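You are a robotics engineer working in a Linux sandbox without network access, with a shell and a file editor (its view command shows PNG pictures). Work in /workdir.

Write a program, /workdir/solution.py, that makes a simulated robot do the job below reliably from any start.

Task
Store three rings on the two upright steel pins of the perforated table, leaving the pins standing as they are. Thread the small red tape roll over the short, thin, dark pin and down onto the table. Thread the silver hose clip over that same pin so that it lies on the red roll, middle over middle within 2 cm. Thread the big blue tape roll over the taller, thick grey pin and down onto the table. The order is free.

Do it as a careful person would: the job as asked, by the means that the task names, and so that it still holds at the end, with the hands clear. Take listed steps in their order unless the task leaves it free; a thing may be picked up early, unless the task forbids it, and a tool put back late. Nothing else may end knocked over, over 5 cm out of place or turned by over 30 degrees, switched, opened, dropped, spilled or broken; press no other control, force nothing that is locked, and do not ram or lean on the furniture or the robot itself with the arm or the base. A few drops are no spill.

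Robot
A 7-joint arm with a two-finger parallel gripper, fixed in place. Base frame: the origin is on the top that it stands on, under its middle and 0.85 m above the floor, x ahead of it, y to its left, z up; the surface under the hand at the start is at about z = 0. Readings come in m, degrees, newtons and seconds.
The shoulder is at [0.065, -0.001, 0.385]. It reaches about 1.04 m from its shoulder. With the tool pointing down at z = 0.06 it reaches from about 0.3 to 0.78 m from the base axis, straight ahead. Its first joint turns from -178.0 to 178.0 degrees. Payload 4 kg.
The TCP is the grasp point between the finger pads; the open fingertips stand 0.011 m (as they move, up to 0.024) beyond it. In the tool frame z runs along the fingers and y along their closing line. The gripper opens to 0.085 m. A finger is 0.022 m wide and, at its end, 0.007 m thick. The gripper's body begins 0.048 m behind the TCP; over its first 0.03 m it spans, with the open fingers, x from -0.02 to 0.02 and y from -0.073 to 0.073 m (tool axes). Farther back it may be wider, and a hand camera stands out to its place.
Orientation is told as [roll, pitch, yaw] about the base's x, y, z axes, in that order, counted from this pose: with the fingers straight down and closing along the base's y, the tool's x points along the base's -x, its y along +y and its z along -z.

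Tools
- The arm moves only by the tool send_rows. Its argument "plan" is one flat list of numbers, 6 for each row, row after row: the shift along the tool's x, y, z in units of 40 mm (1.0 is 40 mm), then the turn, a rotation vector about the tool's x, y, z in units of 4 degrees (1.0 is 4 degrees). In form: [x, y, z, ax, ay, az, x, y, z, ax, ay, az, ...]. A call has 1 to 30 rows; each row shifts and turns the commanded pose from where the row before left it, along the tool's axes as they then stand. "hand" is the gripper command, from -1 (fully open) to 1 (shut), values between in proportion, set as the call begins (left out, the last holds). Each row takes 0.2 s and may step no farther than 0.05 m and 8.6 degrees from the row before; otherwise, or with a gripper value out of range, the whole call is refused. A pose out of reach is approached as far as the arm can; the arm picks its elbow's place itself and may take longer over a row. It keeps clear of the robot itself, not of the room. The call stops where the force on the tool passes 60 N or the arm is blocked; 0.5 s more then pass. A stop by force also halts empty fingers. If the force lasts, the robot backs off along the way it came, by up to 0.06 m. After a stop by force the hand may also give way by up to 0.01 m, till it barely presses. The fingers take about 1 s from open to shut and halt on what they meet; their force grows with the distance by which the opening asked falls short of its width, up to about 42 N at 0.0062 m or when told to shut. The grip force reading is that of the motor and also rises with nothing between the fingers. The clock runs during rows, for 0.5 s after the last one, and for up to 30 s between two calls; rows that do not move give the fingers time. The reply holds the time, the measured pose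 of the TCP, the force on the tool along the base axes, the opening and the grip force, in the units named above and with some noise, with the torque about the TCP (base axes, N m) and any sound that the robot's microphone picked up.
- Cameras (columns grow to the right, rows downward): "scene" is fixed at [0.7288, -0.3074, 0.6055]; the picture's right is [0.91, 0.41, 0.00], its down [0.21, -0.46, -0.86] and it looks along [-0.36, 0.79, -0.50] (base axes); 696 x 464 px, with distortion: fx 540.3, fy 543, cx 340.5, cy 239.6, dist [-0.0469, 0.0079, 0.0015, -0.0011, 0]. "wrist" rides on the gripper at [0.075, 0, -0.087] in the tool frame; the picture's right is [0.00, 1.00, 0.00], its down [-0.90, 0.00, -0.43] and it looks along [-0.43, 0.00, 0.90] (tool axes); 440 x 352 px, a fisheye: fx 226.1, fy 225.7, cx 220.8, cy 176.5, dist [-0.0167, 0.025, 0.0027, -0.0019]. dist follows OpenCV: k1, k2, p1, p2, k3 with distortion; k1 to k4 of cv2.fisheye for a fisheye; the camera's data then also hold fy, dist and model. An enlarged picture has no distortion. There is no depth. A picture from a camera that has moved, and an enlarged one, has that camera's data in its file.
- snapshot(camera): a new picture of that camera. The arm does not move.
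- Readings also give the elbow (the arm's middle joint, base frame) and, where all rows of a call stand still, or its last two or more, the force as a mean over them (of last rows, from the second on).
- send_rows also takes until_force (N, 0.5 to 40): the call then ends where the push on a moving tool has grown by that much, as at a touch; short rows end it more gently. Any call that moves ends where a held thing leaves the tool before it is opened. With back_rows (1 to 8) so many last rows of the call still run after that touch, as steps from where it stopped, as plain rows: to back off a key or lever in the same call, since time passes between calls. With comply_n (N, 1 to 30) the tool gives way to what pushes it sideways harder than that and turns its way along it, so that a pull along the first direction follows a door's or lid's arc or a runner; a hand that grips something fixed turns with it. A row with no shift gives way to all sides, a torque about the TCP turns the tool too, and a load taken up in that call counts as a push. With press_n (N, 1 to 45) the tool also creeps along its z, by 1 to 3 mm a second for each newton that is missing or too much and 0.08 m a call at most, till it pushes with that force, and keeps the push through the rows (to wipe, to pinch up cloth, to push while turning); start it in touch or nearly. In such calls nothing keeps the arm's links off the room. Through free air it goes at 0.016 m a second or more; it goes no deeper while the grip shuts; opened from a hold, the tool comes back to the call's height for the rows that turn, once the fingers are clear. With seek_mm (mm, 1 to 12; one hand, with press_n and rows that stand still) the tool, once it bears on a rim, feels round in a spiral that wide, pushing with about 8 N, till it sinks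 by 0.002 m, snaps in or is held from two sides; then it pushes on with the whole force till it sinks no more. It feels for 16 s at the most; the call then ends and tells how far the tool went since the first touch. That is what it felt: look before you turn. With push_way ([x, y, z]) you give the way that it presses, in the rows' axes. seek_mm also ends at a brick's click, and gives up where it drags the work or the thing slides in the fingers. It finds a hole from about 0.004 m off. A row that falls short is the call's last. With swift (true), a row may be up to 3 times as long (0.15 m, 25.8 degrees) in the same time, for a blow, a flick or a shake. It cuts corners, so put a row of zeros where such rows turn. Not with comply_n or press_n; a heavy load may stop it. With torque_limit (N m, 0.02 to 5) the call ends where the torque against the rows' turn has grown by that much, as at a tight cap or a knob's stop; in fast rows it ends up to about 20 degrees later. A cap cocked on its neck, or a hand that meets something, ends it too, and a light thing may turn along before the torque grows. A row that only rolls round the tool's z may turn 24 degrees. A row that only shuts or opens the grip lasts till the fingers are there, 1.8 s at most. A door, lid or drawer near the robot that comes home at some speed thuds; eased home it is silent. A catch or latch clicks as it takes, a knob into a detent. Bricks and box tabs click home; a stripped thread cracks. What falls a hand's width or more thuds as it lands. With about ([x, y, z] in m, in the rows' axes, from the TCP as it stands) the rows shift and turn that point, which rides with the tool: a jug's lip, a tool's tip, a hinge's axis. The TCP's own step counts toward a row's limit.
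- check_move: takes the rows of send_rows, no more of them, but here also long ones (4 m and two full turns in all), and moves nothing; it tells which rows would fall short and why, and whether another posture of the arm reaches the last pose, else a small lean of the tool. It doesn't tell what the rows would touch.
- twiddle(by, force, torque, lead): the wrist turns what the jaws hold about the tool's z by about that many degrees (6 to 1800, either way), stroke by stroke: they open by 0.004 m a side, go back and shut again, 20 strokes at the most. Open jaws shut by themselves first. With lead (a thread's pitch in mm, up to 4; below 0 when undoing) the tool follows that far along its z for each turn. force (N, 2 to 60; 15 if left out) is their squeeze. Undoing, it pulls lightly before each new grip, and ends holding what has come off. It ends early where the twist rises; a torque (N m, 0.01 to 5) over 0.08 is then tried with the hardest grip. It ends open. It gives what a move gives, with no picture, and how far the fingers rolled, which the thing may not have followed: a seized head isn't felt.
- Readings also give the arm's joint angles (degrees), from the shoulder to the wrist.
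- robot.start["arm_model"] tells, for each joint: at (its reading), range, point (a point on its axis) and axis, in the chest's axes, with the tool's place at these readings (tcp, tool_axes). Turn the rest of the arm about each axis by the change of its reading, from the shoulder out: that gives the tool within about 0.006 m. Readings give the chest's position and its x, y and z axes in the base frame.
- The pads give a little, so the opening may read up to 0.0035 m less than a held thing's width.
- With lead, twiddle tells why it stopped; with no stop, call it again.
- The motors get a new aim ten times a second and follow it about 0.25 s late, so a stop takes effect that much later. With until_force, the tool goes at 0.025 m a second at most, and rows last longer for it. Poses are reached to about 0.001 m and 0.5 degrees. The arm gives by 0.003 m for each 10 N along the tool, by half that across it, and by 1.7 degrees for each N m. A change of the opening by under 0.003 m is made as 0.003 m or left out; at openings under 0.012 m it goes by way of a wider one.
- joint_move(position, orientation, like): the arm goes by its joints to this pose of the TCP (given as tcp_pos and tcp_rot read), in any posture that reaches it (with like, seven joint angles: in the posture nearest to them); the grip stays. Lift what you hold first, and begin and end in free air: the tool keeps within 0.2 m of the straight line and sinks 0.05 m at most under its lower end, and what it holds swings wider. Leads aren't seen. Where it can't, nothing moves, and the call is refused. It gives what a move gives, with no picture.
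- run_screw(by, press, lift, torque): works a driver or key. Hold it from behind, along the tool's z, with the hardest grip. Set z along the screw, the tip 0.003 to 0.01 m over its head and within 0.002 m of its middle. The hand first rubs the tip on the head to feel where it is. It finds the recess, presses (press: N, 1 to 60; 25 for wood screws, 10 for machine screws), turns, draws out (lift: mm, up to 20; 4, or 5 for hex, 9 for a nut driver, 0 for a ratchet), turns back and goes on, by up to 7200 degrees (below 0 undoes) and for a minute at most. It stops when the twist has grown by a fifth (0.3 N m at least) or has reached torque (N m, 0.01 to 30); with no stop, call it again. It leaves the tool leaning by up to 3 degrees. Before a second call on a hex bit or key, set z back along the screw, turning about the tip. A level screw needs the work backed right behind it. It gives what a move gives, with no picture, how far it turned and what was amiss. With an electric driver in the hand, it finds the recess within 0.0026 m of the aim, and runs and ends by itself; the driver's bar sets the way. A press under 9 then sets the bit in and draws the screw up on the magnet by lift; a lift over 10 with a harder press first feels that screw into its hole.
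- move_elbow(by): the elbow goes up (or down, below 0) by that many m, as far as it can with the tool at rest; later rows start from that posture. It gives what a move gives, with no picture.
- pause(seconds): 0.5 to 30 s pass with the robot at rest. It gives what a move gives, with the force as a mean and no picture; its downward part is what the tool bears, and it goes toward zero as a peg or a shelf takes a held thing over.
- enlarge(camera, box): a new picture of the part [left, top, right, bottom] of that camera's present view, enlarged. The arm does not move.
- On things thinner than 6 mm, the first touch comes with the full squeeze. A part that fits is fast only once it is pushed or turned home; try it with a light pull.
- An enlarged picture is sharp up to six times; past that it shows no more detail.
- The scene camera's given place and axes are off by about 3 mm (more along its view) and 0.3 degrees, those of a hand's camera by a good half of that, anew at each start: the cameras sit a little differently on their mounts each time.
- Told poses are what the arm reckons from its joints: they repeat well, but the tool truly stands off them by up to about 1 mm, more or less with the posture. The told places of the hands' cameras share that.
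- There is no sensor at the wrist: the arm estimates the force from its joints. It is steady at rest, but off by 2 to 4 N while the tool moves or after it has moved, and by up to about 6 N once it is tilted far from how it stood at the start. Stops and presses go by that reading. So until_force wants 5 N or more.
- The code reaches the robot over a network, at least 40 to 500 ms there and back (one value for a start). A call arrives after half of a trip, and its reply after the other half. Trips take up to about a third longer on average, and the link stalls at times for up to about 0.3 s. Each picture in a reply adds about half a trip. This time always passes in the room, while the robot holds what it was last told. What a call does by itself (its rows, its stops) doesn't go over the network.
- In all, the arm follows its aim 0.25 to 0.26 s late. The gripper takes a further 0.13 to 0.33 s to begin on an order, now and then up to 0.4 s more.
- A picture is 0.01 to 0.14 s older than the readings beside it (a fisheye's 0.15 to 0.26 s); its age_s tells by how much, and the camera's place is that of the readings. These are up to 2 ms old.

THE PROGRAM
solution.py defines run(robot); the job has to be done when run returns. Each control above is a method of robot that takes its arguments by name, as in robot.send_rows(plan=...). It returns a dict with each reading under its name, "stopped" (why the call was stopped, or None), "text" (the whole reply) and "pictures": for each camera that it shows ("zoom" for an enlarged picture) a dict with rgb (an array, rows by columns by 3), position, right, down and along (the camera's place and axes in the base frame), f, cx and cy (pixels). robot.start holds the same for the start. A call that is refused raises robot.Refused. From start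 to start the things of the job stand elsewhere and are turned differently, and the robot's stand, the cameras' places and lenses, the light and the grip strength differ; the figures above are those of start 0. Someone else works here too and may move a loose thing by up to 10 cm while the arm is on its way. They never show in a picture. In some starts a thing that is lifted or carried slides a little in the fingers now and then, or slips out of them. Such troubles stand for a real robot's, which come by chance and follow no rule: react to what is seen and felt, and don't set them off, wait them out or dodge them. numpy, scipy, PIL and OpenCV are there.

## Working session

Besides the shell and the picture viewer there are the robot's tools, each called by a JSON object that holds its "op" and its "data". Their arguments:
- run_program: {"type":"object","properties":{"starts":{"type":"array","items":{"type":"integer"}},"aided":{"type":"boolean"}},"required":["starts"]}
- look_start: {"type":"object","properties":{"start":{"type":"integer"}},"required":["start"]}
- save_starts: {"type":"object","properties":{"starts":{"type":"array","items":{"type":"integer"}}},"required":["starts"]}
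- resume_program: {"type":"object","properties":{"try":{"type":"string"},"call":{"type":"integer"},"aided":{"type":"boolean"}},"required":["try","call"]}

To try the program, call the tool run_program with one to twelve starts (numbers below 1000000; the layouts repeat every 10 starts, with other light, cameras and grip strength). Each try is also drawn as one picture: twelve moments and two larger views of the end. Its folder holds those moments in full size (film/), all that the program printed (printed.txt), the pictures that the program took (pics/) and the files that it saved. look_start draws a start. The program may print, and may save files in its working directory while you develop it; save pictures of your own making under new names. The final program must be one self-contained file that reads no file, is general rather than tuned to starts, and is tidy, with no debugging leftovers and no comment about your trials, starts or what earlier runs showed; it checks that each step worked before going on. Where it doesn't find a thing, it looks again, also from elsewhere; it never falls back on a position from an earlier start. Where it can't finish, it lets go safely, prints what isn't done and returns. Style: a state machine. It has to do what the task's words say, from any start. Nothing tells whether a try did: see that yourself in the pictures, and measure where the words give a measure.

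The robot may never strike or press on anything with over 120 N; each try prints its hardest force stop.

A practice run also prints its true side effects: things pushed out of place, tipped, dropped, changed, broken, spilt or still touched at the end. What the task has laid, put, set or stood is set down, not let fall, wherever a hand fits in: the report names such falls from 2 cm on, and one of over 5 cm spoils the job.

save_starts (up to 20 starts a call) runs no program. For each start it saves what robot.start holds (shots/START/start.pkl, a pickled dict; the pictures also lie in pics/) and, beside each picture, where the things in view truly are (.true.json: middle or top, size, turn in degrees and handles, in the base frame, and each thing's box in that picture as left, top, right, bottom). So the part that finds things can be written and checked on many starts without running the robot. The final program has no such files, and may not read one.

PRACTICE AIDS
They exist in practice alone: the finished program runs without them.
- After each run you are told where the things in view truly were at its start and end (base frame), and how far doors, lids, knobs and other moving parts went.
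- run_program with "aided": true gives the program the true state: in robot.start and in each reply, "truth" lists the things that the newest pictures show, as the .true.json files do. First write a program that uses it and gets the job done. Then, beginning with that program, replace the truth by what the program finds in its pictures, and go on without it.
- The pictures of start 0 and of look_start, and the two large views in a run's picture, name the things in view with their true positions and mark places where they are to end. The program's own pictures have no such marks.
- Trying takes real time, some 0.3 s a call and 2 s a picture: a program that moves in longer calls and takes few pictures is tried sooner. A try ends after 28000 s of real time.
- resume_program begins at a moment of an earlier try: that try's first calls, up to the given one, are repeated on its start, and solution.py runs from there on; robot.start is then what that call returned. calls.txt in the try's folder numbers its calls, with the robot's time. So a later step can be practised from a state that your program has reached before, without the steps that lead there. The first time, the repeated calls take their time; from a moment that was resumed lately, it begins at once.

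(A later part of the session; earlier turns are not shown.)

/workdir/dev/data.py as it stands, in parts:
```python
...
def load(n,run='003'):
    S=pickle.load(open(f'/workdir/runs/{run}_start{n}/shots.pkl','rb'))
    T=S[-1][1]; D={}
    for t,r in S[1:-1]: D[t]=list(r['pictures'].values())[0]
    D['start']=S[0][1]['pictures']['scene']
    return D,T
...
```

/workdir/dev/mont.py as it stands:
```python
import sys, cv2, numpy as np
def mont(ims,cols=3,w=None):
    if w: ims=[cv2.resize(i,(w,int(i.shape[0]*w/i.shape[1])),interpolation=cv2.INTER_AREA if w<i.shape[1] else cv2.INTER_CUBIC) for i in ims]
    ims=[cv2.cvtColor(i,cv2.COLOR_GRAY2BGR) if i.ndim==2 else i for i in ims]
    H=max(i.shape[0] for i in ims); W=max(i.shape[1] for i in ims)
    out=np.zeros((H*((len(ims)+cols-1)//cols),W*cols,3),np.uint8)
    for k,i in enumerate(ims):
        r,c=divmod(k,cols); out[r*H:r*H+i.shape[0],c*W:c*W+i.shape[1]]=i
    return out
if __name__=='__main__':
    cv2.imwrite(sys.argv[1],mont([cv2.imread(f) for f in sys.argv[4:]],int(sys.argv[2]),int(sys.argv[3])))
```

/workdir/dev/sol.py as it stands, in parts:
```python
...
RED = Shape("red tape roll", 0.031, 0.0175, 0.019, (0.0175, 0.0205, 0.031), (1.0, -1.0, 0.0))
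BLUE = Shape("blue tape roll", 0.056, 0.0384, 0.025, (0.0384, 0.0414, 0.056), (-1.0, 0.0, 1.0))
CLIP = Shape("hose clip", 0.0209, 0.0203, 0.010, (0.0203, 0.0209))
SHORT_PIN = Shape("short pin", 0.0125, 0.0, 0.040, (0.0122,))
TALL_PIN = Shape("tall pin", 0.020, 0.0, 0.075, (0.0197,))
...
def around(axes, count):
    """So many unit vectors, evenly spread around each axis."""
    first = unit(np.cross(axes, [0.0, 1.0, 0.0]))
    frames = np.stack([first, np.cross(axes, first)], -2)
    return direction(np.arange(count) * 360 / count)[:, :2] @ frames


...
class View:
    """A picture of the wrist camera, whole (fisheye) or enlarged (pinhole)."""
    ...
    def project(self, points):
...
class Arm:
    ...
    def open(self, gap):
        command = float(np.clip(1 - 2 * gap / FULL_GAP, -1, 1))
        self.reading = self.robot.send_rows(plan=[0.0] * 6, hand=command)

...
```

```bash
cd /workdir && cat dev/sol.py; cat > dev/u3.py <<'E'
import sys,pickle; sys.path.insert(0,'dev')
from mont import mont
exec(open('dev/sol.py').read())
def mkview(d):
    v=View.__new__(View); v.__dict__.update(d); return v
NAMES = {RED: "insulating tape", BLUE: "masking tape", CLIP: "hose clip", SHORT_PIN: "short stop pin", TALL_PIN: "long stop pin"}
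SH={s.name:s for s in NAMES}
def raw(run):
    return pickle.load(open(f'runs/{run}/dev.pkl','rb'))['fits']
def draw(im,v,sh,s,col):
    o=around(s.axis,36)
    for d in (0,sh.height):
        for p in v.project(s.top-d*s.axis+sh.radius*o): cv2.circle(im,(int(p[0]*8),int(p[1]*8)),8,col,-1,cv2.LINE_AA,3)
if __name__=='__main__':
    R=raw('033_start3011')
    for i,(name,a,r,T,line,state) in enumerate(R):
        if len(a)>3 and 'tilt91' in line and '524.7,402.0' in line: print(i,type(a[1]),line); break
    print([type(x) for x in a], a[1].keys() if isinstance(a[1],dict) else '')
E
python3 dev/u3.py
```

```text
"""Store two tape rolls and a hose clip on the upright pins of a perforated table.

The wrist camera finds the pins and rings by their circular rims and maps whatever else
stands on the table. A state machine then picks each ring, measures how it sits in the
fingers, threads it down its pin until it bears, and inspects the result.

Lengths are in metres and angles in degrees, in the base frame unless said otherwise.
"""
from contextlib import suppress
from dataclasses import dataclass, replace
from enum import Enum, auto
from functools import cached_property
from itertools import combinations_with_replacement, product

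import cv2
import numpy as np
from scipy import ndimage
from scipy.spatial.transform import Rotation

UP = np.array([0.0, 0.0, 1.0])
LEVEL = np.eye(2, 3)   # the base's x and y axes


# ------------------------------------------------------------------ the things of the job

@dataclass(frozen=True)
class Shape:
    """An upright cylinder: a pin, or a ring if it has a bore."""
    name: str
    radius: float
    bore: float
    height: float
    rims: tuple          # radii of the circles that show on its top face
    tint: tuple = None   # weights of red, green and blue that single out its colour

    def lowest(self, top, axis):
        """The height of its lowest point, given the middle of its top face and its axis."""
        return (top[..., 2] - self.height * axis[..., 2]
                - self.radius * np.hypot(axis[..., 0], axis[..., 1]))


RED = Shape("red tape roll", 0.031, 0.0175, 0.019, (0.0175, 0.0205, 0.031), (1.0, -1.0, 0.0))
BLUE = Shape("blue tape roll", 0.056, 0.0384, 0.025, (0.0384, 0.0414, 0.056), (-1.0, 0.0, 1.0))
CLIP = Shape("hose clip", 0.0209, 0.0203, 0.010, (0.0203, 0.0209))
SHORT_PIN = Shape("short pin", 0.0125, 0.0, 0.040, (0.0122,))
TALL_PIN = Shape("tall pin", 0.020, 0.0, 0.075, (0.0197,))

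PINS = (TALL_PIN, SHORT_PIN)
PIN_OF = {RED: SHORT_PIN, CLIP: SHORT_PIN, BLUE: TALL_PIN}
STACK = {RED: (RED, SHORT_PIN), CLIP: (CLIP, RED, SHORT_PIN), BLUE: (BLUE, TALL_PIN)}
SEAT_HEIGHT = {RED: 0.0, CLIP: RED.height, BLUE: 0.0}
HOUSING_REACH = 0.030    # from the clip's middle to the far side of its screw housing

# Straight edges of that housing and of the screw's head: (along the screw, out from the middle).
SCREW_EDGES = 0.001 * np.array([
    [(-9, 22.5), (-9, 27.5)], [(-6, 29.5), (6, 29.5)], [(9, 22), (9, 28)],
    [(10.5, 21.3), (14.5, 21.3)], [(10.5, 29), (14.5, 29)], [(15.5, 22.5), (15.5, 27.5)]])


@dataclass(frozen=True)
class Sighting:
    """Where a shape is: the middle of its top face and its axis."""
    top: np.ndarray
    axis: np.ndarray
    score: float = 0.0
    housing: np.ndarray = None   # unit vector towards the clip's screw housing
    face: int = 0                # which face of the clip is up: 1 or -1, and 0 if unknown

    @property
    def tilt(self):
        return np.degrees(np.arccos(np.clip(self.axis[2], -1, 1)))


# ------------------------------------------------------------------------------- geometry

def unit(vector):
    return vector / np.linalg.norm(vector, axis=-1, keepdims=True)


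def direction(azimuth):
    """Level unit vector(s) at the given azimuth(s)."""
    angle = np.radians(azimuth)
    return np.stack([np.cos(angle), np.sin(angle), np.zeros_like(angle)], -1)


def around(axes, count):
    """So many unit vectors, evenly spread around each axis."""
    first = unit(np.cross(axes, [0.0, 1.0, 0.0]))
    frames = np.stack([first, np.cross(axes, first)], -2)
    return direction(np.arange(count) * 360 / count)[:, :2] @ frames


def azimuth_of(vector):
    return np.degrees(np.arctan2(vector[1], vector[0]))


def wrap(angle):
    return (angle + 180) % 360 - 180


def level_distance(a, b):
    return np.hypot(a[..., 0] - b[..., 0], a[..., 1] - b[..., 1])


def at_height(point, z):
    return np.array([point[0], point[1], z])


def turn(axis, angle):
    return Rotation.from_euler(axis, angle, degrees=True).as_matrix()


def swing(start, end):
    """The least rotation that takes one unit vector to another."""
    return Rotation.align_vectors([end], [start])[0].as_matrix()


def attitude(heading, lean):
    """Tool axes with the camera towards `heading` and the fingers leaning that way."""
    return turn("z", heading) @ turn("y", -lean) @ np.diag([1.0, -1.0, -1.0])


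@dataclass(frozen=True)
class Pose:
    """The TCP and the tool's axes (as columns)."""
    position: np.ndarray
    axes: np.ndarray

    @property
    def heading(self):
        return wrap(azimuth_of(self.axes[:, 1]) + 90)

    def shifted(self, shift):
        return Pose(self.position + shift, self.axes)

    def raised_to(self, z):
        return Pose(at_height(self.position, max(z, self.position[2])), self.axes)

    def upright(self, rise):
        """A pose above this one, with the same heading and the fingers straight down."""
        return Pose(self.position + UP * rise, attitude(self.heading, 0))

    def to_base(self, points):
        return self.position + points @ self.axes.T

    def to_tool(self, points):
        return (points - self.position) @ self.axes

    def difference(self, other):
        """The distance and the angle between two poses."""
        return (np.linalg.norm(other.position - self.position),
                np.degrees(Rotation.from_matrix(self.axes.T @ other.axes).magnitude()))

    def towards(self, goal, fractions):
        """Poses on the straight way to `goal`, turning with the camera away from the base."""
        start, end = (azimuth_of(p.position) + wrap(p.heading - azimuth_of(p.position))
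                      for p in (self, goal))
        first, last = turn("z", -start) @ self.axes, turn("z", -end) @ goal.axes
        rest = Rotation.from_matrix(first.T @ last).as_rotvec()
        return [Pose(self.position + s * (goal.position - self.position),
                     turn("z", start + s * (end - start)) @ first
                     @ Rotation.from_rotvec(s * rest).as_matrix()) for s in fractions]


# --------------------------------------------------------------------------------- vision

SURE = 0.6            # least outline score of a sighting that is believed
LEANING = 20          # tilt from which a single view can be read in two ways
HIGHEST_REST = 0.030  # a loose ring lies on the table or on something about as low as a roll
DEEPEST_DIP = 0.007   # how far a ring may seem to sink into what it lies on


def edge_field(rgb, faintest):
    """Edge direction at each pixel as (cos, sin) of twice its normal's angle.

    The vector has length one on a clean edge or line of either polarity, and fades where
    the relative slope of brightness falls under `faintest`.
    """
    image = np.sqrt(rgb.astype(np.float32) + 4)
    image = cv2.GaussianBlur(image / np.median(image[::4, ::4]), (0, 0), 0.7)
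    gx, gy = cv2.Scharr(image, -1, 1, 0) / 32, cv2.Scharr(image, -1, 0, 1) / 32
    mean = np.full((1, 3), 1 / 3, np.float32)
    xx, yy, xy = (cv2.transform(moment, mean) for moment in (gx * gx, gy * gy, gx * gy))
    tensor = cv2.GaussianBlur(np.dstack([xx - yy, 2 * xy, xx + yy]), (0, 0), 0.8)
    return tensor[..., :2] / (tensor[..., 2:] + faintest ** 2)


def tint_share(shape, rgb):
    """How clearly (0 to 1) each pixel has the shape's colour."""
    rgb = rgb.astype(np.float32)
    return np.clip(rgb @ np.float32(shape.tint) / (rgb.max(-1) + 10) * 6 - 1.3, 0, 1)


class View:
    """A picture of the wrist camera, whole (fisheye) or enlarged (pinhole)."""

    def __init__(self, picture, tool_axes, mount_error=np.zeros(3)):
        self.rgb = np.ascontiguousarray(picture["rgb"])
        self.tool_axes = tool_axes
        self.position = np.array(picture["position"]) + tool_axes @ mount_error
        self.axes = np.array([picture["right"], picture["down"], picture["along"]]).T
        self.focal = np.array([picture["f"], picture.get("fy", picture["f"])])
        self.centre = np.array([picture["cx"], picture["cy"]])
        self.fisheye = picture["dist"] if picture.get("model") == "fisheye" else None

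    @property
    def size(self):
        return np.array(self.rgb.shape[1::-1])

    def project(self, points):
        local = np.float32(points - self.position) @ np.float32(self.axes)
        x, y, z = local[..., 0], local[..., 1], local[..., 2]
        if self.fisheye is None:
            scale = 1 / np.maximum(z, 1e-3)
        else:
            off_axis = np.hypot(x, y) + 1e-9
            angle = np.arctan2(off_axis, z)
            series = np.float32([*self.fisheye[::-1], 1])
            scale = angle * np.polyval(series, angle ** 2) / off_axis
        return np.dstack([np.float32(f) * v * scale + np.float32(c) for f, v, c
                          in zip(self.focal, (x, y), self.centre)]).reshape(*z.shape, 2)

    def covers(self, pixels):
        u, v = pixels[..., 0], pixels[..., 1]
        return (u >= 0) & (v >= 0) & (u <= self.size[0] - 1) & (v <= self.size[1] - 1)

    @cached_property
    def _edge_field(self):
        return edge_field(self.rgb, 0.004)

    def edges(self, point, blur):
        """The picture's edge field, blurred by a length as it shows at a point."""
        pixels = blur * self.focal[0] / np.linalg.norm(point - self.position)
        return cv2.GaussianBlur(self._edge_field, (0, 0), max(pixels, 0.8))

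    def colours(self, points):
        """The picture's colour at a 2-D array of points, and which of them are in view."""
        pixels = self.project(points)
        rgb = cv2.remap(self.rgb, pixels, None, cv2.INTER_CUBIC, borderMode=cv2.BORDER_REPLICATE)
        return rgb, self.covers(pixels)


def level_grid(low, high, step, z):
    x, y = np.meshgrid(np.arange(low[0], high[0], step), np.arange(low[1], high[1], step),
                       indexing="ij")
    return np.dstack([x, y, np.full_like(x, z)])


def rim_map(shape, view, grid, step):
    """How well the shape's top face fits the view, for each middle on a level grid."""
    rgb, seen = view.colours(grid)
    field = edge_field(rgb, 0.007) * seen[..., None]
    half = int(shape.radius / step) + 2
    a, b = np.meshgrid(*[np.arange(-half, half + 1) * step] * 2)
    radius, angle = np.hypot(a, b), 2 * np.arctan2(b, a)
    rims = [np.maximum(0, step - abs(radius - rim)) for rim in shape.rims]
    weight = np.mean([rim / rim.sum() for rim in rims], 0)
    score = (cv2.filter2D(field[..., 0], -1, weight * np.cos(angle))
             + cv2.filter2D(field[..., 1], -1, weight * np.sin(angle)))
    if shape.tint:
        face = (radius > shape.rims[1]) & (radius < shape.radius)
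        colour = cv2.filter2D(tint_share(shape, rgb) * seen, -1, face / face.sum())
        score = (score + 1) / 2 * np.sqrt(np.maximum(colour, 0))
    return score, seen


def candidates(shape, views, low, high, taken, count, z=0.0, step=0.00125):
    """The likeliest places of a shape that stands at height z, best first.

    `taken` lists (top, radius) of other things: it can neither be inside one nor show through it.
    """
    taken = [(point, radius) for point, radius in taken if z < point[2] - DEEPEST_DIP]
    grid = level_grid(low, high, step, z + shape.height)
    total, votes = np.zeros(grid.shape[:2]), np.zeros(grid.shape[:2])
    for view in views:
        rows, columns = np.nonzero(view.covers(view.project(grid[::8, ::8])))
        if len(rows) > 50:
            part = np.s_[8 * rows.min():8 * rows.max() + 8, 8 * columns.min():8 * columns.max() + 8]
            score, seen = rim_map(shape, view, grid[part], step)
            for point, radius in taken:
                ray = point - view.position
                behind = point + ray * (z + shape.height - point[2]) / ray[2]
                seen &= level_distance(grid[part], behind) > radius
            total[part] += cv2.dilate(score, np.ones((3, 3))) * seen
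            votes[part] += seen
    total /= votes + 0.5
    for point, radius in taken:
        total[level_distance(grid, point) < radius] = 0
    found = []
    while len(found) < count and total.max() > 0.2:
        best = grid[np.unravel_index(total.argmax(), total.shape)]
        found.append(Sighting(best, UP, total.max()))
        total[level_distance(grid, best) < shape.radius + 0.01] = 0
    return found


def edge_agreement(field, pixels, steps):
    """How well (-1 to 1) the edges at some pixels run along the given steps."""
    du, dv = steps[..., 0], steps[..., 1]
    edge = cv2.remap(field, pixels, None, cv2.INTER_LINEAR)
    agreement = edge[..., 0] * (dv * dv - du * du) - edge[..., 1] * 2 * du * dv
    return agreement / (du * du + dv * dv + 1e-9)


def outline_support(shape, view, field, tops, axes):
    """Mean agreement of the picture's edges with the shape's visible rims, for many poses."""
    averted = np.sum((view.position - tops) * axes, 1, keepdims=True) < 0
    tops, axes = tops - averted * shape.height * axes, np.where(averted, -axes, axes)
    outward = around(axes, 48)
    circles = [(rim, 0.0, 0) for rim in shape.rims] + [(shape.radius, shape.height, 1)]
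    if shape.bore:
        circles.append((shape.bore, shape.height, -1))
    total, weights = 0, 0
    for radius, depth, facing in circles:
        points = (tops - depth * axes)[:, None] + radius * outward
        pixels = view.project(points)
        agreement = edge_agreement(field, pixels, np.roll(pixels, 1, 1) - np.roll(pixels, -1, 1))
        weight = np.ones_like(agreement)
        if facing:
            weight *= 0.5 * (facing * np.einsum("ijk,ijk->ij", view.position - points, outward) > 0)
        total, weights = total + (agreement * weight).sum(1), weights + weight.sum(1)
    return total / weights


def side_support(ring, view, field, tops, axes):
    """The same for a ring seen from the side, whose wall shows colour or streaks of light."""
    outward = around(axes, 24)
    upper, lower = (view.project((tops - depth * axes)[:, None] + ring.radius * outward)
                    for depth in (0.3 * ring.height, 0.7 * ring.height))
    if ring.tint:
        wall = tint_share(ring, cv2.remap(view.rgb, (upper + lower) / 2, None, cv2.INTER_LINEAR))
    else:
        wall = edge_agreement(field, (upper + lower) / 2, upper - lower)
    facing = np.maximum(np.einsum("ik,ijk->ij", view.position - tops, outward), 1e-6)
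    return 0.4 * np.average(wall, 1, facing) + 0.6 * outline_support(ring, view, field, tops, axes)


def fit(shape, views, guess, shifts, tips=(), samples=3000, support=outline_support):
    """Refine a sighting by a shrinking random search for the best outline near a guess.

    `shifts` and `tips` are the vectors by which its top and its axis may well be off.
    """
    random = np.random.default_rng(0)
    shifts, tips = np.reshape(shifts, (-1, 3)), np.reshape(tips, (-1, 3))
    sight = unit(guess.top - views[0].position)
    visible = np.linalg.norm(shifts - 0.75 * np.outer(shifts @ sight, sight), axis=1)
    jitter = np.minimum(1, np.r_[0.0015 / visible, 0.12 / np.linalg.norm(tips, axis=1)])
    crowd = np.vstack([0 * jitter, random.normal(size=(samples, len(jitter)))])
< truncated lines 349-1263 >
...self.taken(ring))
        if seen:
            self.room.things[ring] = seen
        return bool(seen)

    def measure_pin(self, pin):
        """Looks at a pin from three sides, as (pin, view, sighting); empty if it is not found."""
        for guess in self.guesses(pin, 4):
            self.room.things[pin] = guess
            looks = []
            for twist, style in ((0, (20, 20)), (60, (0, -20)), (-60, (0, -20))):
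                if self.face(guess.top, twist, (style,)):
                    view, seen = self.measure(pin, guess)
                    first = looks[0][2] if looks else seen
                    if seen.score < SURE or level_distance(seen.top, first.top) > 0.009:
                        break
                    looks.append((pin, view, seen))
            if len(looks) >= 2:
                return looks
        self.room.things.pop(pin, None)
        return []

    def measure_hold(self, least_score=0.5):
        """See how the ring sits in the fingers; tells whether it could be made out."""
        pose = self.arm.pose
        guess = self.hold.sighting(pose)
        view = self.arm.look_at(guess.top, self.ring.radius + 0.016)
        seen = recognise_held(self.ring, view, guess)
        if seen.score < least_score or np.linalg.norm(seen.top - guess.top) > 0.008:
            self.arm.refresh()
            self.check_grip()
        if seen.score < least_score:
            return False
        self.hold = replace(self.hold, top=pose.to_tool(seen.top), axis=seen.axis @ pose.axes)
        return True

    def is_near_pin(self, distance):
        """Whether the ring in work was last noted within a distance of its pin's axis."""
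        things = self.room.things
        return level_distance(things[self.ring].top, things[PIN_OF[self.ring]].top) < distance

    def is_seated(self, ring):
        """Whether the ring was last seen lying level around its pin, on what should bear it."""
        seen, pin = self.room.things[ring], PIN_OF[ring]
        play = ring.bore - pin.radius
        around_pin = level_distance(seen.top, self.room.things[pin].top) < play + 0.004
        down = abs(seen.top[2] - SEAT_HEIGHT[ring] - ring.height) < 0.005 and seen.tilt < 8
        on_red = ring is not CLIP or (
            RED in self.stored and level_distance(seen.top, self.room.things[RED].top) < 0.02)
        return around_pin and down and on_red

    def has_fallen_over(self, ring):
        """Whether a mishap has left the ring lying on its other face."""
        seen = self.room.things.get(ring)
        return (self.mishaps > 0 and seen is not None and seen.tilt <= LEANING
                and seen.face * self.upper_faces.get(ring, 0) < 0)

    def scan(self, bearings):
        """Take pictures of the table from a row of stations."""
        self.search_views = []
        if self.arm.is_twisted:
            self.go_aloft(bearings[0])
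        if self.arm.gap < FULL_GAP - 0.004:
            self.travel(self.station(bearings[0]))
            self.arm.open(FULL_GAP)
        for bearing in bearings:
            self.travel(self.station(bearing))
            self.wide_views.append(self.arm.look())
            middle = at_height(self.room.shoulder, 0) + 0.66 * direction(bearing)
            self.search_views.append(self.arm.look_at(middle, 0.25))

    def guesses(self, shape, count):
        """The likeliest places of a shape in the pictures of the latest scan."""
        return candidates(shape, self.search_views, MAP_LOW, MAP_HIGH, self.taken(shape), count)

    def note_places(self, shapes):
        """Note where the latest scan shows each of the shapes."""
        for shape in shapes:
            for guess in self.guesses(shape, 1):
                self.room.things[shape] = guess

    # ---- the states

    def survey(self):
        if self.surveys == 2 * len(SWEEPS):
            return State.FINISH
        bearings = SWEEPS[self.surveys % len(SWEEPS)]
        way_back = np.linspace(max(bearings) + 6, min(bearings) - 4, 7)
        self.arm.open(FULL_GAP)
        self.go_aloft(way_back[0])
        self.surveys += 1
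        for bearing in way_back:
            self.arm.move(self.station(bearing, 0.33, 0.45, 0))
            self.wide_views.append(self.arm.look())
        earlier = self.search_views
        self.scan(bearings)
        self.search_views += earlier
        self.room.things.clear()
        self.note_places((RED, BLUE, *PINS, CLIP))
        self.room.berths = [seen.top for shape, seen in self.room.things.items() if shape.tint]
        self.room.set_clutter(height_map(self.wide_views, MAP_LOW, MAP_HIGH, Room.CELL), MAP_LOW)
        return State.FIND_PINS

    def find_pins(self):
        looks = [self.measure_pin(pin) for pin in PINS]
        if not all(looks):
            return State.SURVEY
        offset, places, misfit = mount_error(sum(looks, []))
        if misfit > 0.003:
            return State.SURVEY
        self.arm.mount_error = offset
        self.room.things.update({pin: Sighting(top, UP) for pin, top in places.items()})
        self.pins_measured = True
        return State.CHOOSE

    def choose(self):
        rings = [ring for ring in PIN_OF if ring not in self.stored
                 and self.picks[ring] < MAX_PICKS and self.setbacks[ring] < MAX_SETBACKS
                 and (ring is not CLIP or RED in self.stored)]
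        if not rings:
            return State.REVIEW
        self.ring = min(rings, key=lambda ring: (self.setbacks[ring], self.has_fallen_over(ring)))
        self.parking = False
        return State.LOCATE

    def locate(self):
        guess = self.room.things.get(self.ring)
        if guess is None or not self.inspect(self.ring, guess):
            return State.SEARCH
        return self.after_sighting()

    def after_sighting(self):
        seen, pin = self.room.things[self.ring], PIN_OF[self.ring]
        if self.is_near_pin(self.ring.bore):
            self.pin_stands(pin)
        if seen.face and not self.picks[self.ring]:
            self.upper_faces[self.ring] = seen.face
        if self.has_fallen_over(self.ring) and self.turns < MAX_TURNS:
            return State.TURN_OVER
        if self.is_seated(self.ring):
            self.stored.add(self.ring)
            return State.CHOOSE
        if seen.tilt > LEANING and self.inspect_upset(self.ring, seen, 0.03):
            return State.RIGHT
        if seen.top[2] < self.ring.height + 0.002 and all(
                level_distance(seen.top, berth) > 0.04 for berth in self.room.berths):
            self.room.berths.append(seen.top)
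        return State.REACH

    def search(self):
        ring = self.ring
        last = self.room.things.get(ring)
        if last is not None and self.face(at_height(last.top, 0), 0, WIDE_STYLES, 0.36):
            views = [self.arm.look_at(at_height(last.top, 0), 0.17)]
            guesses = candidates(ring, views, last.top - 0.25, last.top + 0.25, self.taken(ring), 2)
            if (any(self.inspect(ring, guess) for guess in guesses)
                    or self.inspect(ring, last, (50, -50))):
                return self.after_sighting()
        seat = at_height(self.room.things[PIN_OF[ring]].top, SEAT_HEIGHT[ring] + ring.height)
        if self.picks[ring] and self.inspect(ring, Sighting(seat, UP)):
            return self.after_sighting()
        if self.picks[ring] and self.inspect_upset(ring, last, 0.085):
            return State.RIGHT
        for bearings in SWEEPS:
            self.scan(bearings)
            guesses = self.guesses(ring, 3)
            if any(self.inspect(ring, guess, (0, 40)) for guess in guesses):
                return self.after_sighting()
            if (self.picks[ring] and ring.tint
                    and any(self.inspect_upset(ring, guess, 0.03) for guess in guesses)):
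                return State.RIGHT
        self.setbacks[ring] += 1
        return State.CHOOSE

    def right(self):
        ring, arm = self.ring, self.arm
        plan = plan_righting(self.room, ring)
        if plan is None or self.picks[ring] >= MAX_PICKS:
            return State.REACH
        self.picks[ring] += 1
        self.planned, self.origin = plan
        self.parking = True
        arm.open(APPROACH_GAP[ring])
        self.travel(self.origin.shifted(UP * 0.045))
        if not arm.feel(self.origin, 0.003, 7):
            self.room.failed_poses.append(self.origin)
            self.withdraw()
            return State.CHOOSE
        self.lift()
        return State.PUT_DOWN

    def turn_over(self):
        self.turns += 1
        self.parking = True
        near = level_distance(self.room.things[self.ring].top, self.room.shoulder) < TURNING_REACH
        plan = near and not self.is_near_pin(0.1) and plan_grip(self.room, self.ring, turning=True)
        if not plan:
            return State.REACH   # take it to a handier place first
        hold, pose = plan
        self.travel(pose.upright(0.045))   # turning and leaning at once would flip the wrist
        if not self.approach(hold, pose):
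            return State.LOCATE
        self.lift()
        self.travel(pose.upright(0.045))
        self.hold = self.hold.overturned()
        return State.PUT_DOWN

    def reach(self):
        ring, room = self.ring, self.room
        plan = None if self.parking else plan_grip(room, ring, threaded=True)
        if plan is None and not self.parking:
            self.parking = True
            pin_top = room.things[PIN_OF[ring]].top
            for other, seen in room.things.items():
                in_the_way = level_distance(seen.top, pin_top) < ring.radius + other.radius + 0.04
                if in_the_way and other not in (ring, *self.stored, *PINS):
                    self.ring = other
                    return State.LOCATE
        plan = plan or plan_grip(room, ring)
        if plan is None or self.picks[ring] >= MAX_PICKS:
            self.setbacks[ring] += 1
            return State.CHOOSE
        return State.GRIP if self.approach(*plan) else State.LOCATE

    def grip(self):
        self.alignments = 0
        self.lift()
        if not self.measure_hold():
            self.room.failed_poses.append(self.origin)
            self.feel(self.origin, 0.004, 6)
            return State.RELEASE
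        return State.PUT_DOWN if self.parking else State.CARRY

    def over_pin(self, foot):
        return self.hold.pose_on_pin(self.room.things[PIN_OF[self.ring]].top, foot, self.heading)

    def carry(self):
        self.heading = plan_threading(self.room, self.hold, self.arm.pose)
        self.alignments += 1
        if self.heading is None or self.alignments > 5:
            return State.PUT_DOWN
        hover = PIN_OF[self.ring].height + HOVER_GAP
        self.travel(self.over_pin(hover))
        if not self.measure_hold():
            return State.PUT_DOWN
        distance, angle = self.arm.pose.difference(self.over_pin(hover))
        return State.THREAD if distance < 0.005 and angle < 6 else State.CARRY

    def thread(self):
        pin = PIN_OF[self.ring]
        self.feel(self.over_pin(pin.height + 0.006))
        if self.feel(self.over_pin(pin.height - 0.010), 0.003):
            return State.SEAT
        self.feel(self.over_pin(pin.height + HOVER_GAP), 0.004, 12)
        self.measure_hold()
        return State.CARRY

    def seat(self):
        ring, rest = self.ring, SEAT_HEIGHT[self.ring]
        if self.feel(self.over_pin(rest + 0.005)):
            self.feel(self.over_pin(rest - 0.012), 0.0015, 6)
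        if self.foot_height() > rest + 0.004:
            self.measure_hold(0.3)   # the pin hides part of the ring
        if self.foot_height() < rest + 0.010:
            return State.RELEASE
        self.room.failed_poses.append(self.over_pin(rest))
        self.arm.refresh()
        self.check_grip()
        hover = self.over_pin(PIN_OF[ring].height + HOVER_GAP)
        self.feel(self.arm.pose.raised_to(hover.position[2]), 0.004, 10)
        self.alignments += 1
        return State.CARRY

    def foot_height(self):
        return self.hold.sighting(self.arm.pose).top[2] - self.ring.height

    def release(self):
        self.let_go()
        return State.LOCATE

    def set_down(self, pose):
        self.travel(pose.shifted(UP * CARRY_HEIGHT))
        self.feel(pose.shifted(-UP * 0.015), 0.003, 6)
        self.let_go()

    def put_down(self):
        if self.has_fallen_over(self.ring):
            spot = plan_put_down(self.room, self.hold, self.room.shoulder, TURNING_REACH - 0.01)
            self.travel((spot or self.origin).upright(0.04))
        else:
            spot = plan_put_down(self.room, self.hold, self.arm.pose.position)
        self.set_down(spot or self.origin)
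        if not self.parking:
            self.revisit_pin(PIN_OF[self.ring])
            self.scan(SWEEPS[0])
            self.note_places(ring for ring in (RED, BLUE, CLIP) if ring not in self.stored)
        return State.CHOOSE

    def recover(self):
        if self.has_slipped():
            self.let_go()
            if self.is_near_pin(self.ring.radius + 0.03):
                self.revisit_pin(PIN_OF[self.ring])
            return State.LOCATE
        if self.hold:
            self.arm.refresh()
            self.check_grip()
            pose = self.arm.pose
            self.feel(pose.raised_to(min(pose.position[2] + 0.015, 0.14)), 0.004, 12)
            return State.PUT_DOWN if self.parking else State.CARRY
        self.withdraw()
        self.go_aloft(self.room.bearing(self.arm.pose.position))
        return State.CHOOSE if self.pins_measured else State.SURVEY

    def review(self):
        for ring in [ring for ring in PIN_OF if ring in self.stored]:
            if not (self.inspect(ring, self.room.things[ring], (0, 50, -50))
                    and self.pin_stands(PIN_OF[ring]) and self.is_seated(ring)):
                self.stored.discard(ring)
                self.setbacks[ring] += 1
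                return State.CHOOSE
        return State.FINISH

    def finish(self):
        with suppress(Stuck, self.robot.Refused):
            if self.hold and not self.has_slipped():
                self.set_down(self.origin)
        with suppress(Stuck, self.robot.Refused):
            if self.hold:
                self.arm.feel(self.arm.pose.shifted(-UP * self.arm.pose.position[2]), 0.003, 6)
                self.let_go()
            self.arm.feel(self.arm.pose.raised_to(0.16), 0.005, 15)
        missing = [ring for ring in PIN_OF if ring not in self.stored]
        for ring in missing:
            print(f"Not done: the {ring.name} is not stored on the {PIN_OF[ring].name}.")
        if not missing:
            print("All three rings are stored on their pins.")


def run(robot):
    Job(robot).run()
54 <class 'dict'>   fit hose clip -> [(524.7,402.0,23.3) tilt42 s0.35] TRUE (578.1,334.2,25.0) tilt91 yaw31.0 0.4s
[<class 'str'>, <class 'dict'>, <class 'dict'>, <class 'numpy.ndarray'>, <class 'numpy.ndarray'>] dict_keys(['rgb', 'tool_axes', 'position', 'axes', 'focal', 'centre', 'fisheye'])
```

```bash
cd /workdir && ls -la dev/sol.py; ls runs/033_start3011/pics | grep png | tr '\n' ' ' | cut -c1-1500; echo; grep -n "enlarge" runs/033_start3011/calls.txt | sed -n 30,45p | cut -c1-120
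```

```text
-rw-r--r-- 1 agent agent 75558 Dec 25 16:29 dev/sol.py
000_scene.png 000_wrist.png 009_wrist.png 011_wrist.png 014_wrist.png 016_wrist.png 018_wrist.png 021_wrist.png 023_wrist.png 027_wrist.png 028_zoom.png 030_wrist.png 031_zoom.png 034_wrist.png 035_zoom.png 037_wrist.png 038_zoom.png 041_wrist.png 042_zoom.png 045_zoom.png 050_zoom.png 059_zoom.png 063_zoom.png 071_zoom.png 080_zoom.png 085_zoom.png 088_zoom.png 092_zoom.png 095_zoom.png 100_zoom.png 111_zoom.png 112_zoom.png 114_zoom.png 119_zoom.png 123_zoom.png 126_zoom.png 143_zoom.png 151_zoom.png 154_zoom.png 158_zoom.png 162_zoom.png 180_zoom.png 181_zoom.png 184_zoom.png 196_zoom.png 200_zoom.png 229_zoom.png 231_zoom.png 234_zoom.png 236_zoom.png 241_zoom.png 247_zoom.png 252_zoom.png 254_zoom.png 258_zoom.png 266_zoom.png 269_wrist.png 270_zoom.png 272_wrist.png 273_zoom.png 276_wrist.png 277_zoom.png 279_wrist.png 280_zoom.png 282_wrist.png 283_zoom.png 286_zoom.png 289_zoom.png 297_zoom.png 300_zoom.png 302_zoom.png 305_zoom.png 310_wrist.png 311_zoom.png 313_wrist.png 314_zoom.png 316_wrist.png 317_zoom.png 319_wrist.png 320_zoom.png 322_wrist.png 323_zoom.png 325_wrist.png 326_zoom.png 333_zoom.png 336_zoom.png 347_zoom.png 350_zoom.png 355_zoom.png 358_zoom.png 366_wrist.png 367_zoom.png 369_wrist.png 370_zoom.png 372_wrist.png 373_zoom.png 376_zoom.png 382_zoom.png 387_zoom.png 390_zoom.png 393_zoom.png 396_zoom.png 403_wrist.png 404_zoom.png 406_wrist.png 407_zoom.png 412_zoom.png 415_zoom.png 419_zoom.png 422_zoom.png 426_zoom.png 434_zoom.png 442_zoom.png 4

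153:153 274.9 s enlarge
164:164 295.6 s enlarge
167:167 300.7 s enlarge
193:193 353.0 s enlarge
195:195 357.3 s enlarge
198:198 362.1 s enlarge
200:200 365.1 s enlarge
204:204 373.4 s enlarge
210:210 385.8 s enlarge
214:214 394.3 s enlarge
216:216 398.2 s enlarge
220:220 405.4 s enlarge
227:227 418.8 s enlarge
231:231 433.6 s enlarge
234:234 436.2 s enlarge
237:237 438.8 s enlarge
```

```bash
cd /workdir && python3 - <<'E'
import json,glob
for f in sorted(glob.glob('runs/033_start3011/pics/2[2-6]*_zoom.json')):
    j=json.load(open(f)); print(f[-13:], [round(x,3) for x in j['position']], round(j['f']), list(j)[:12] if '229' in f else '')
E
python3 dev/mont.py /tmp/m.png 3 520 runs/033_start3011/pics/{254,258,266}_zoom.png
```

```text
229_zoom.json [0.658, 0.385, 0.208] 924 ['position', 'right', 'down', 'along', 'f', 'cx', 'cy', 'age_s']
231_zoom.json [0.597, 0.346, 0.36] 420 
234_zoom.json [0.633, 0.163, 0.208] 914 
236_zoom.json [0.66, 0.182, 0.207] 916 
241_zoom.json [0.607, 0.417, 0.207] 924 
247_zoom.json [0.665, 0.326, 0.208] 924 
252_zoom.json [0.554, 0.446, 0.226] 924 
254_zoom.json [0.657, 0.386, 0.218] 392 
258_zoom.json [0.594, 0.419, 0.217] 392 
266_zoom.json [0.66, 0.314, 0.219] 392 
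```

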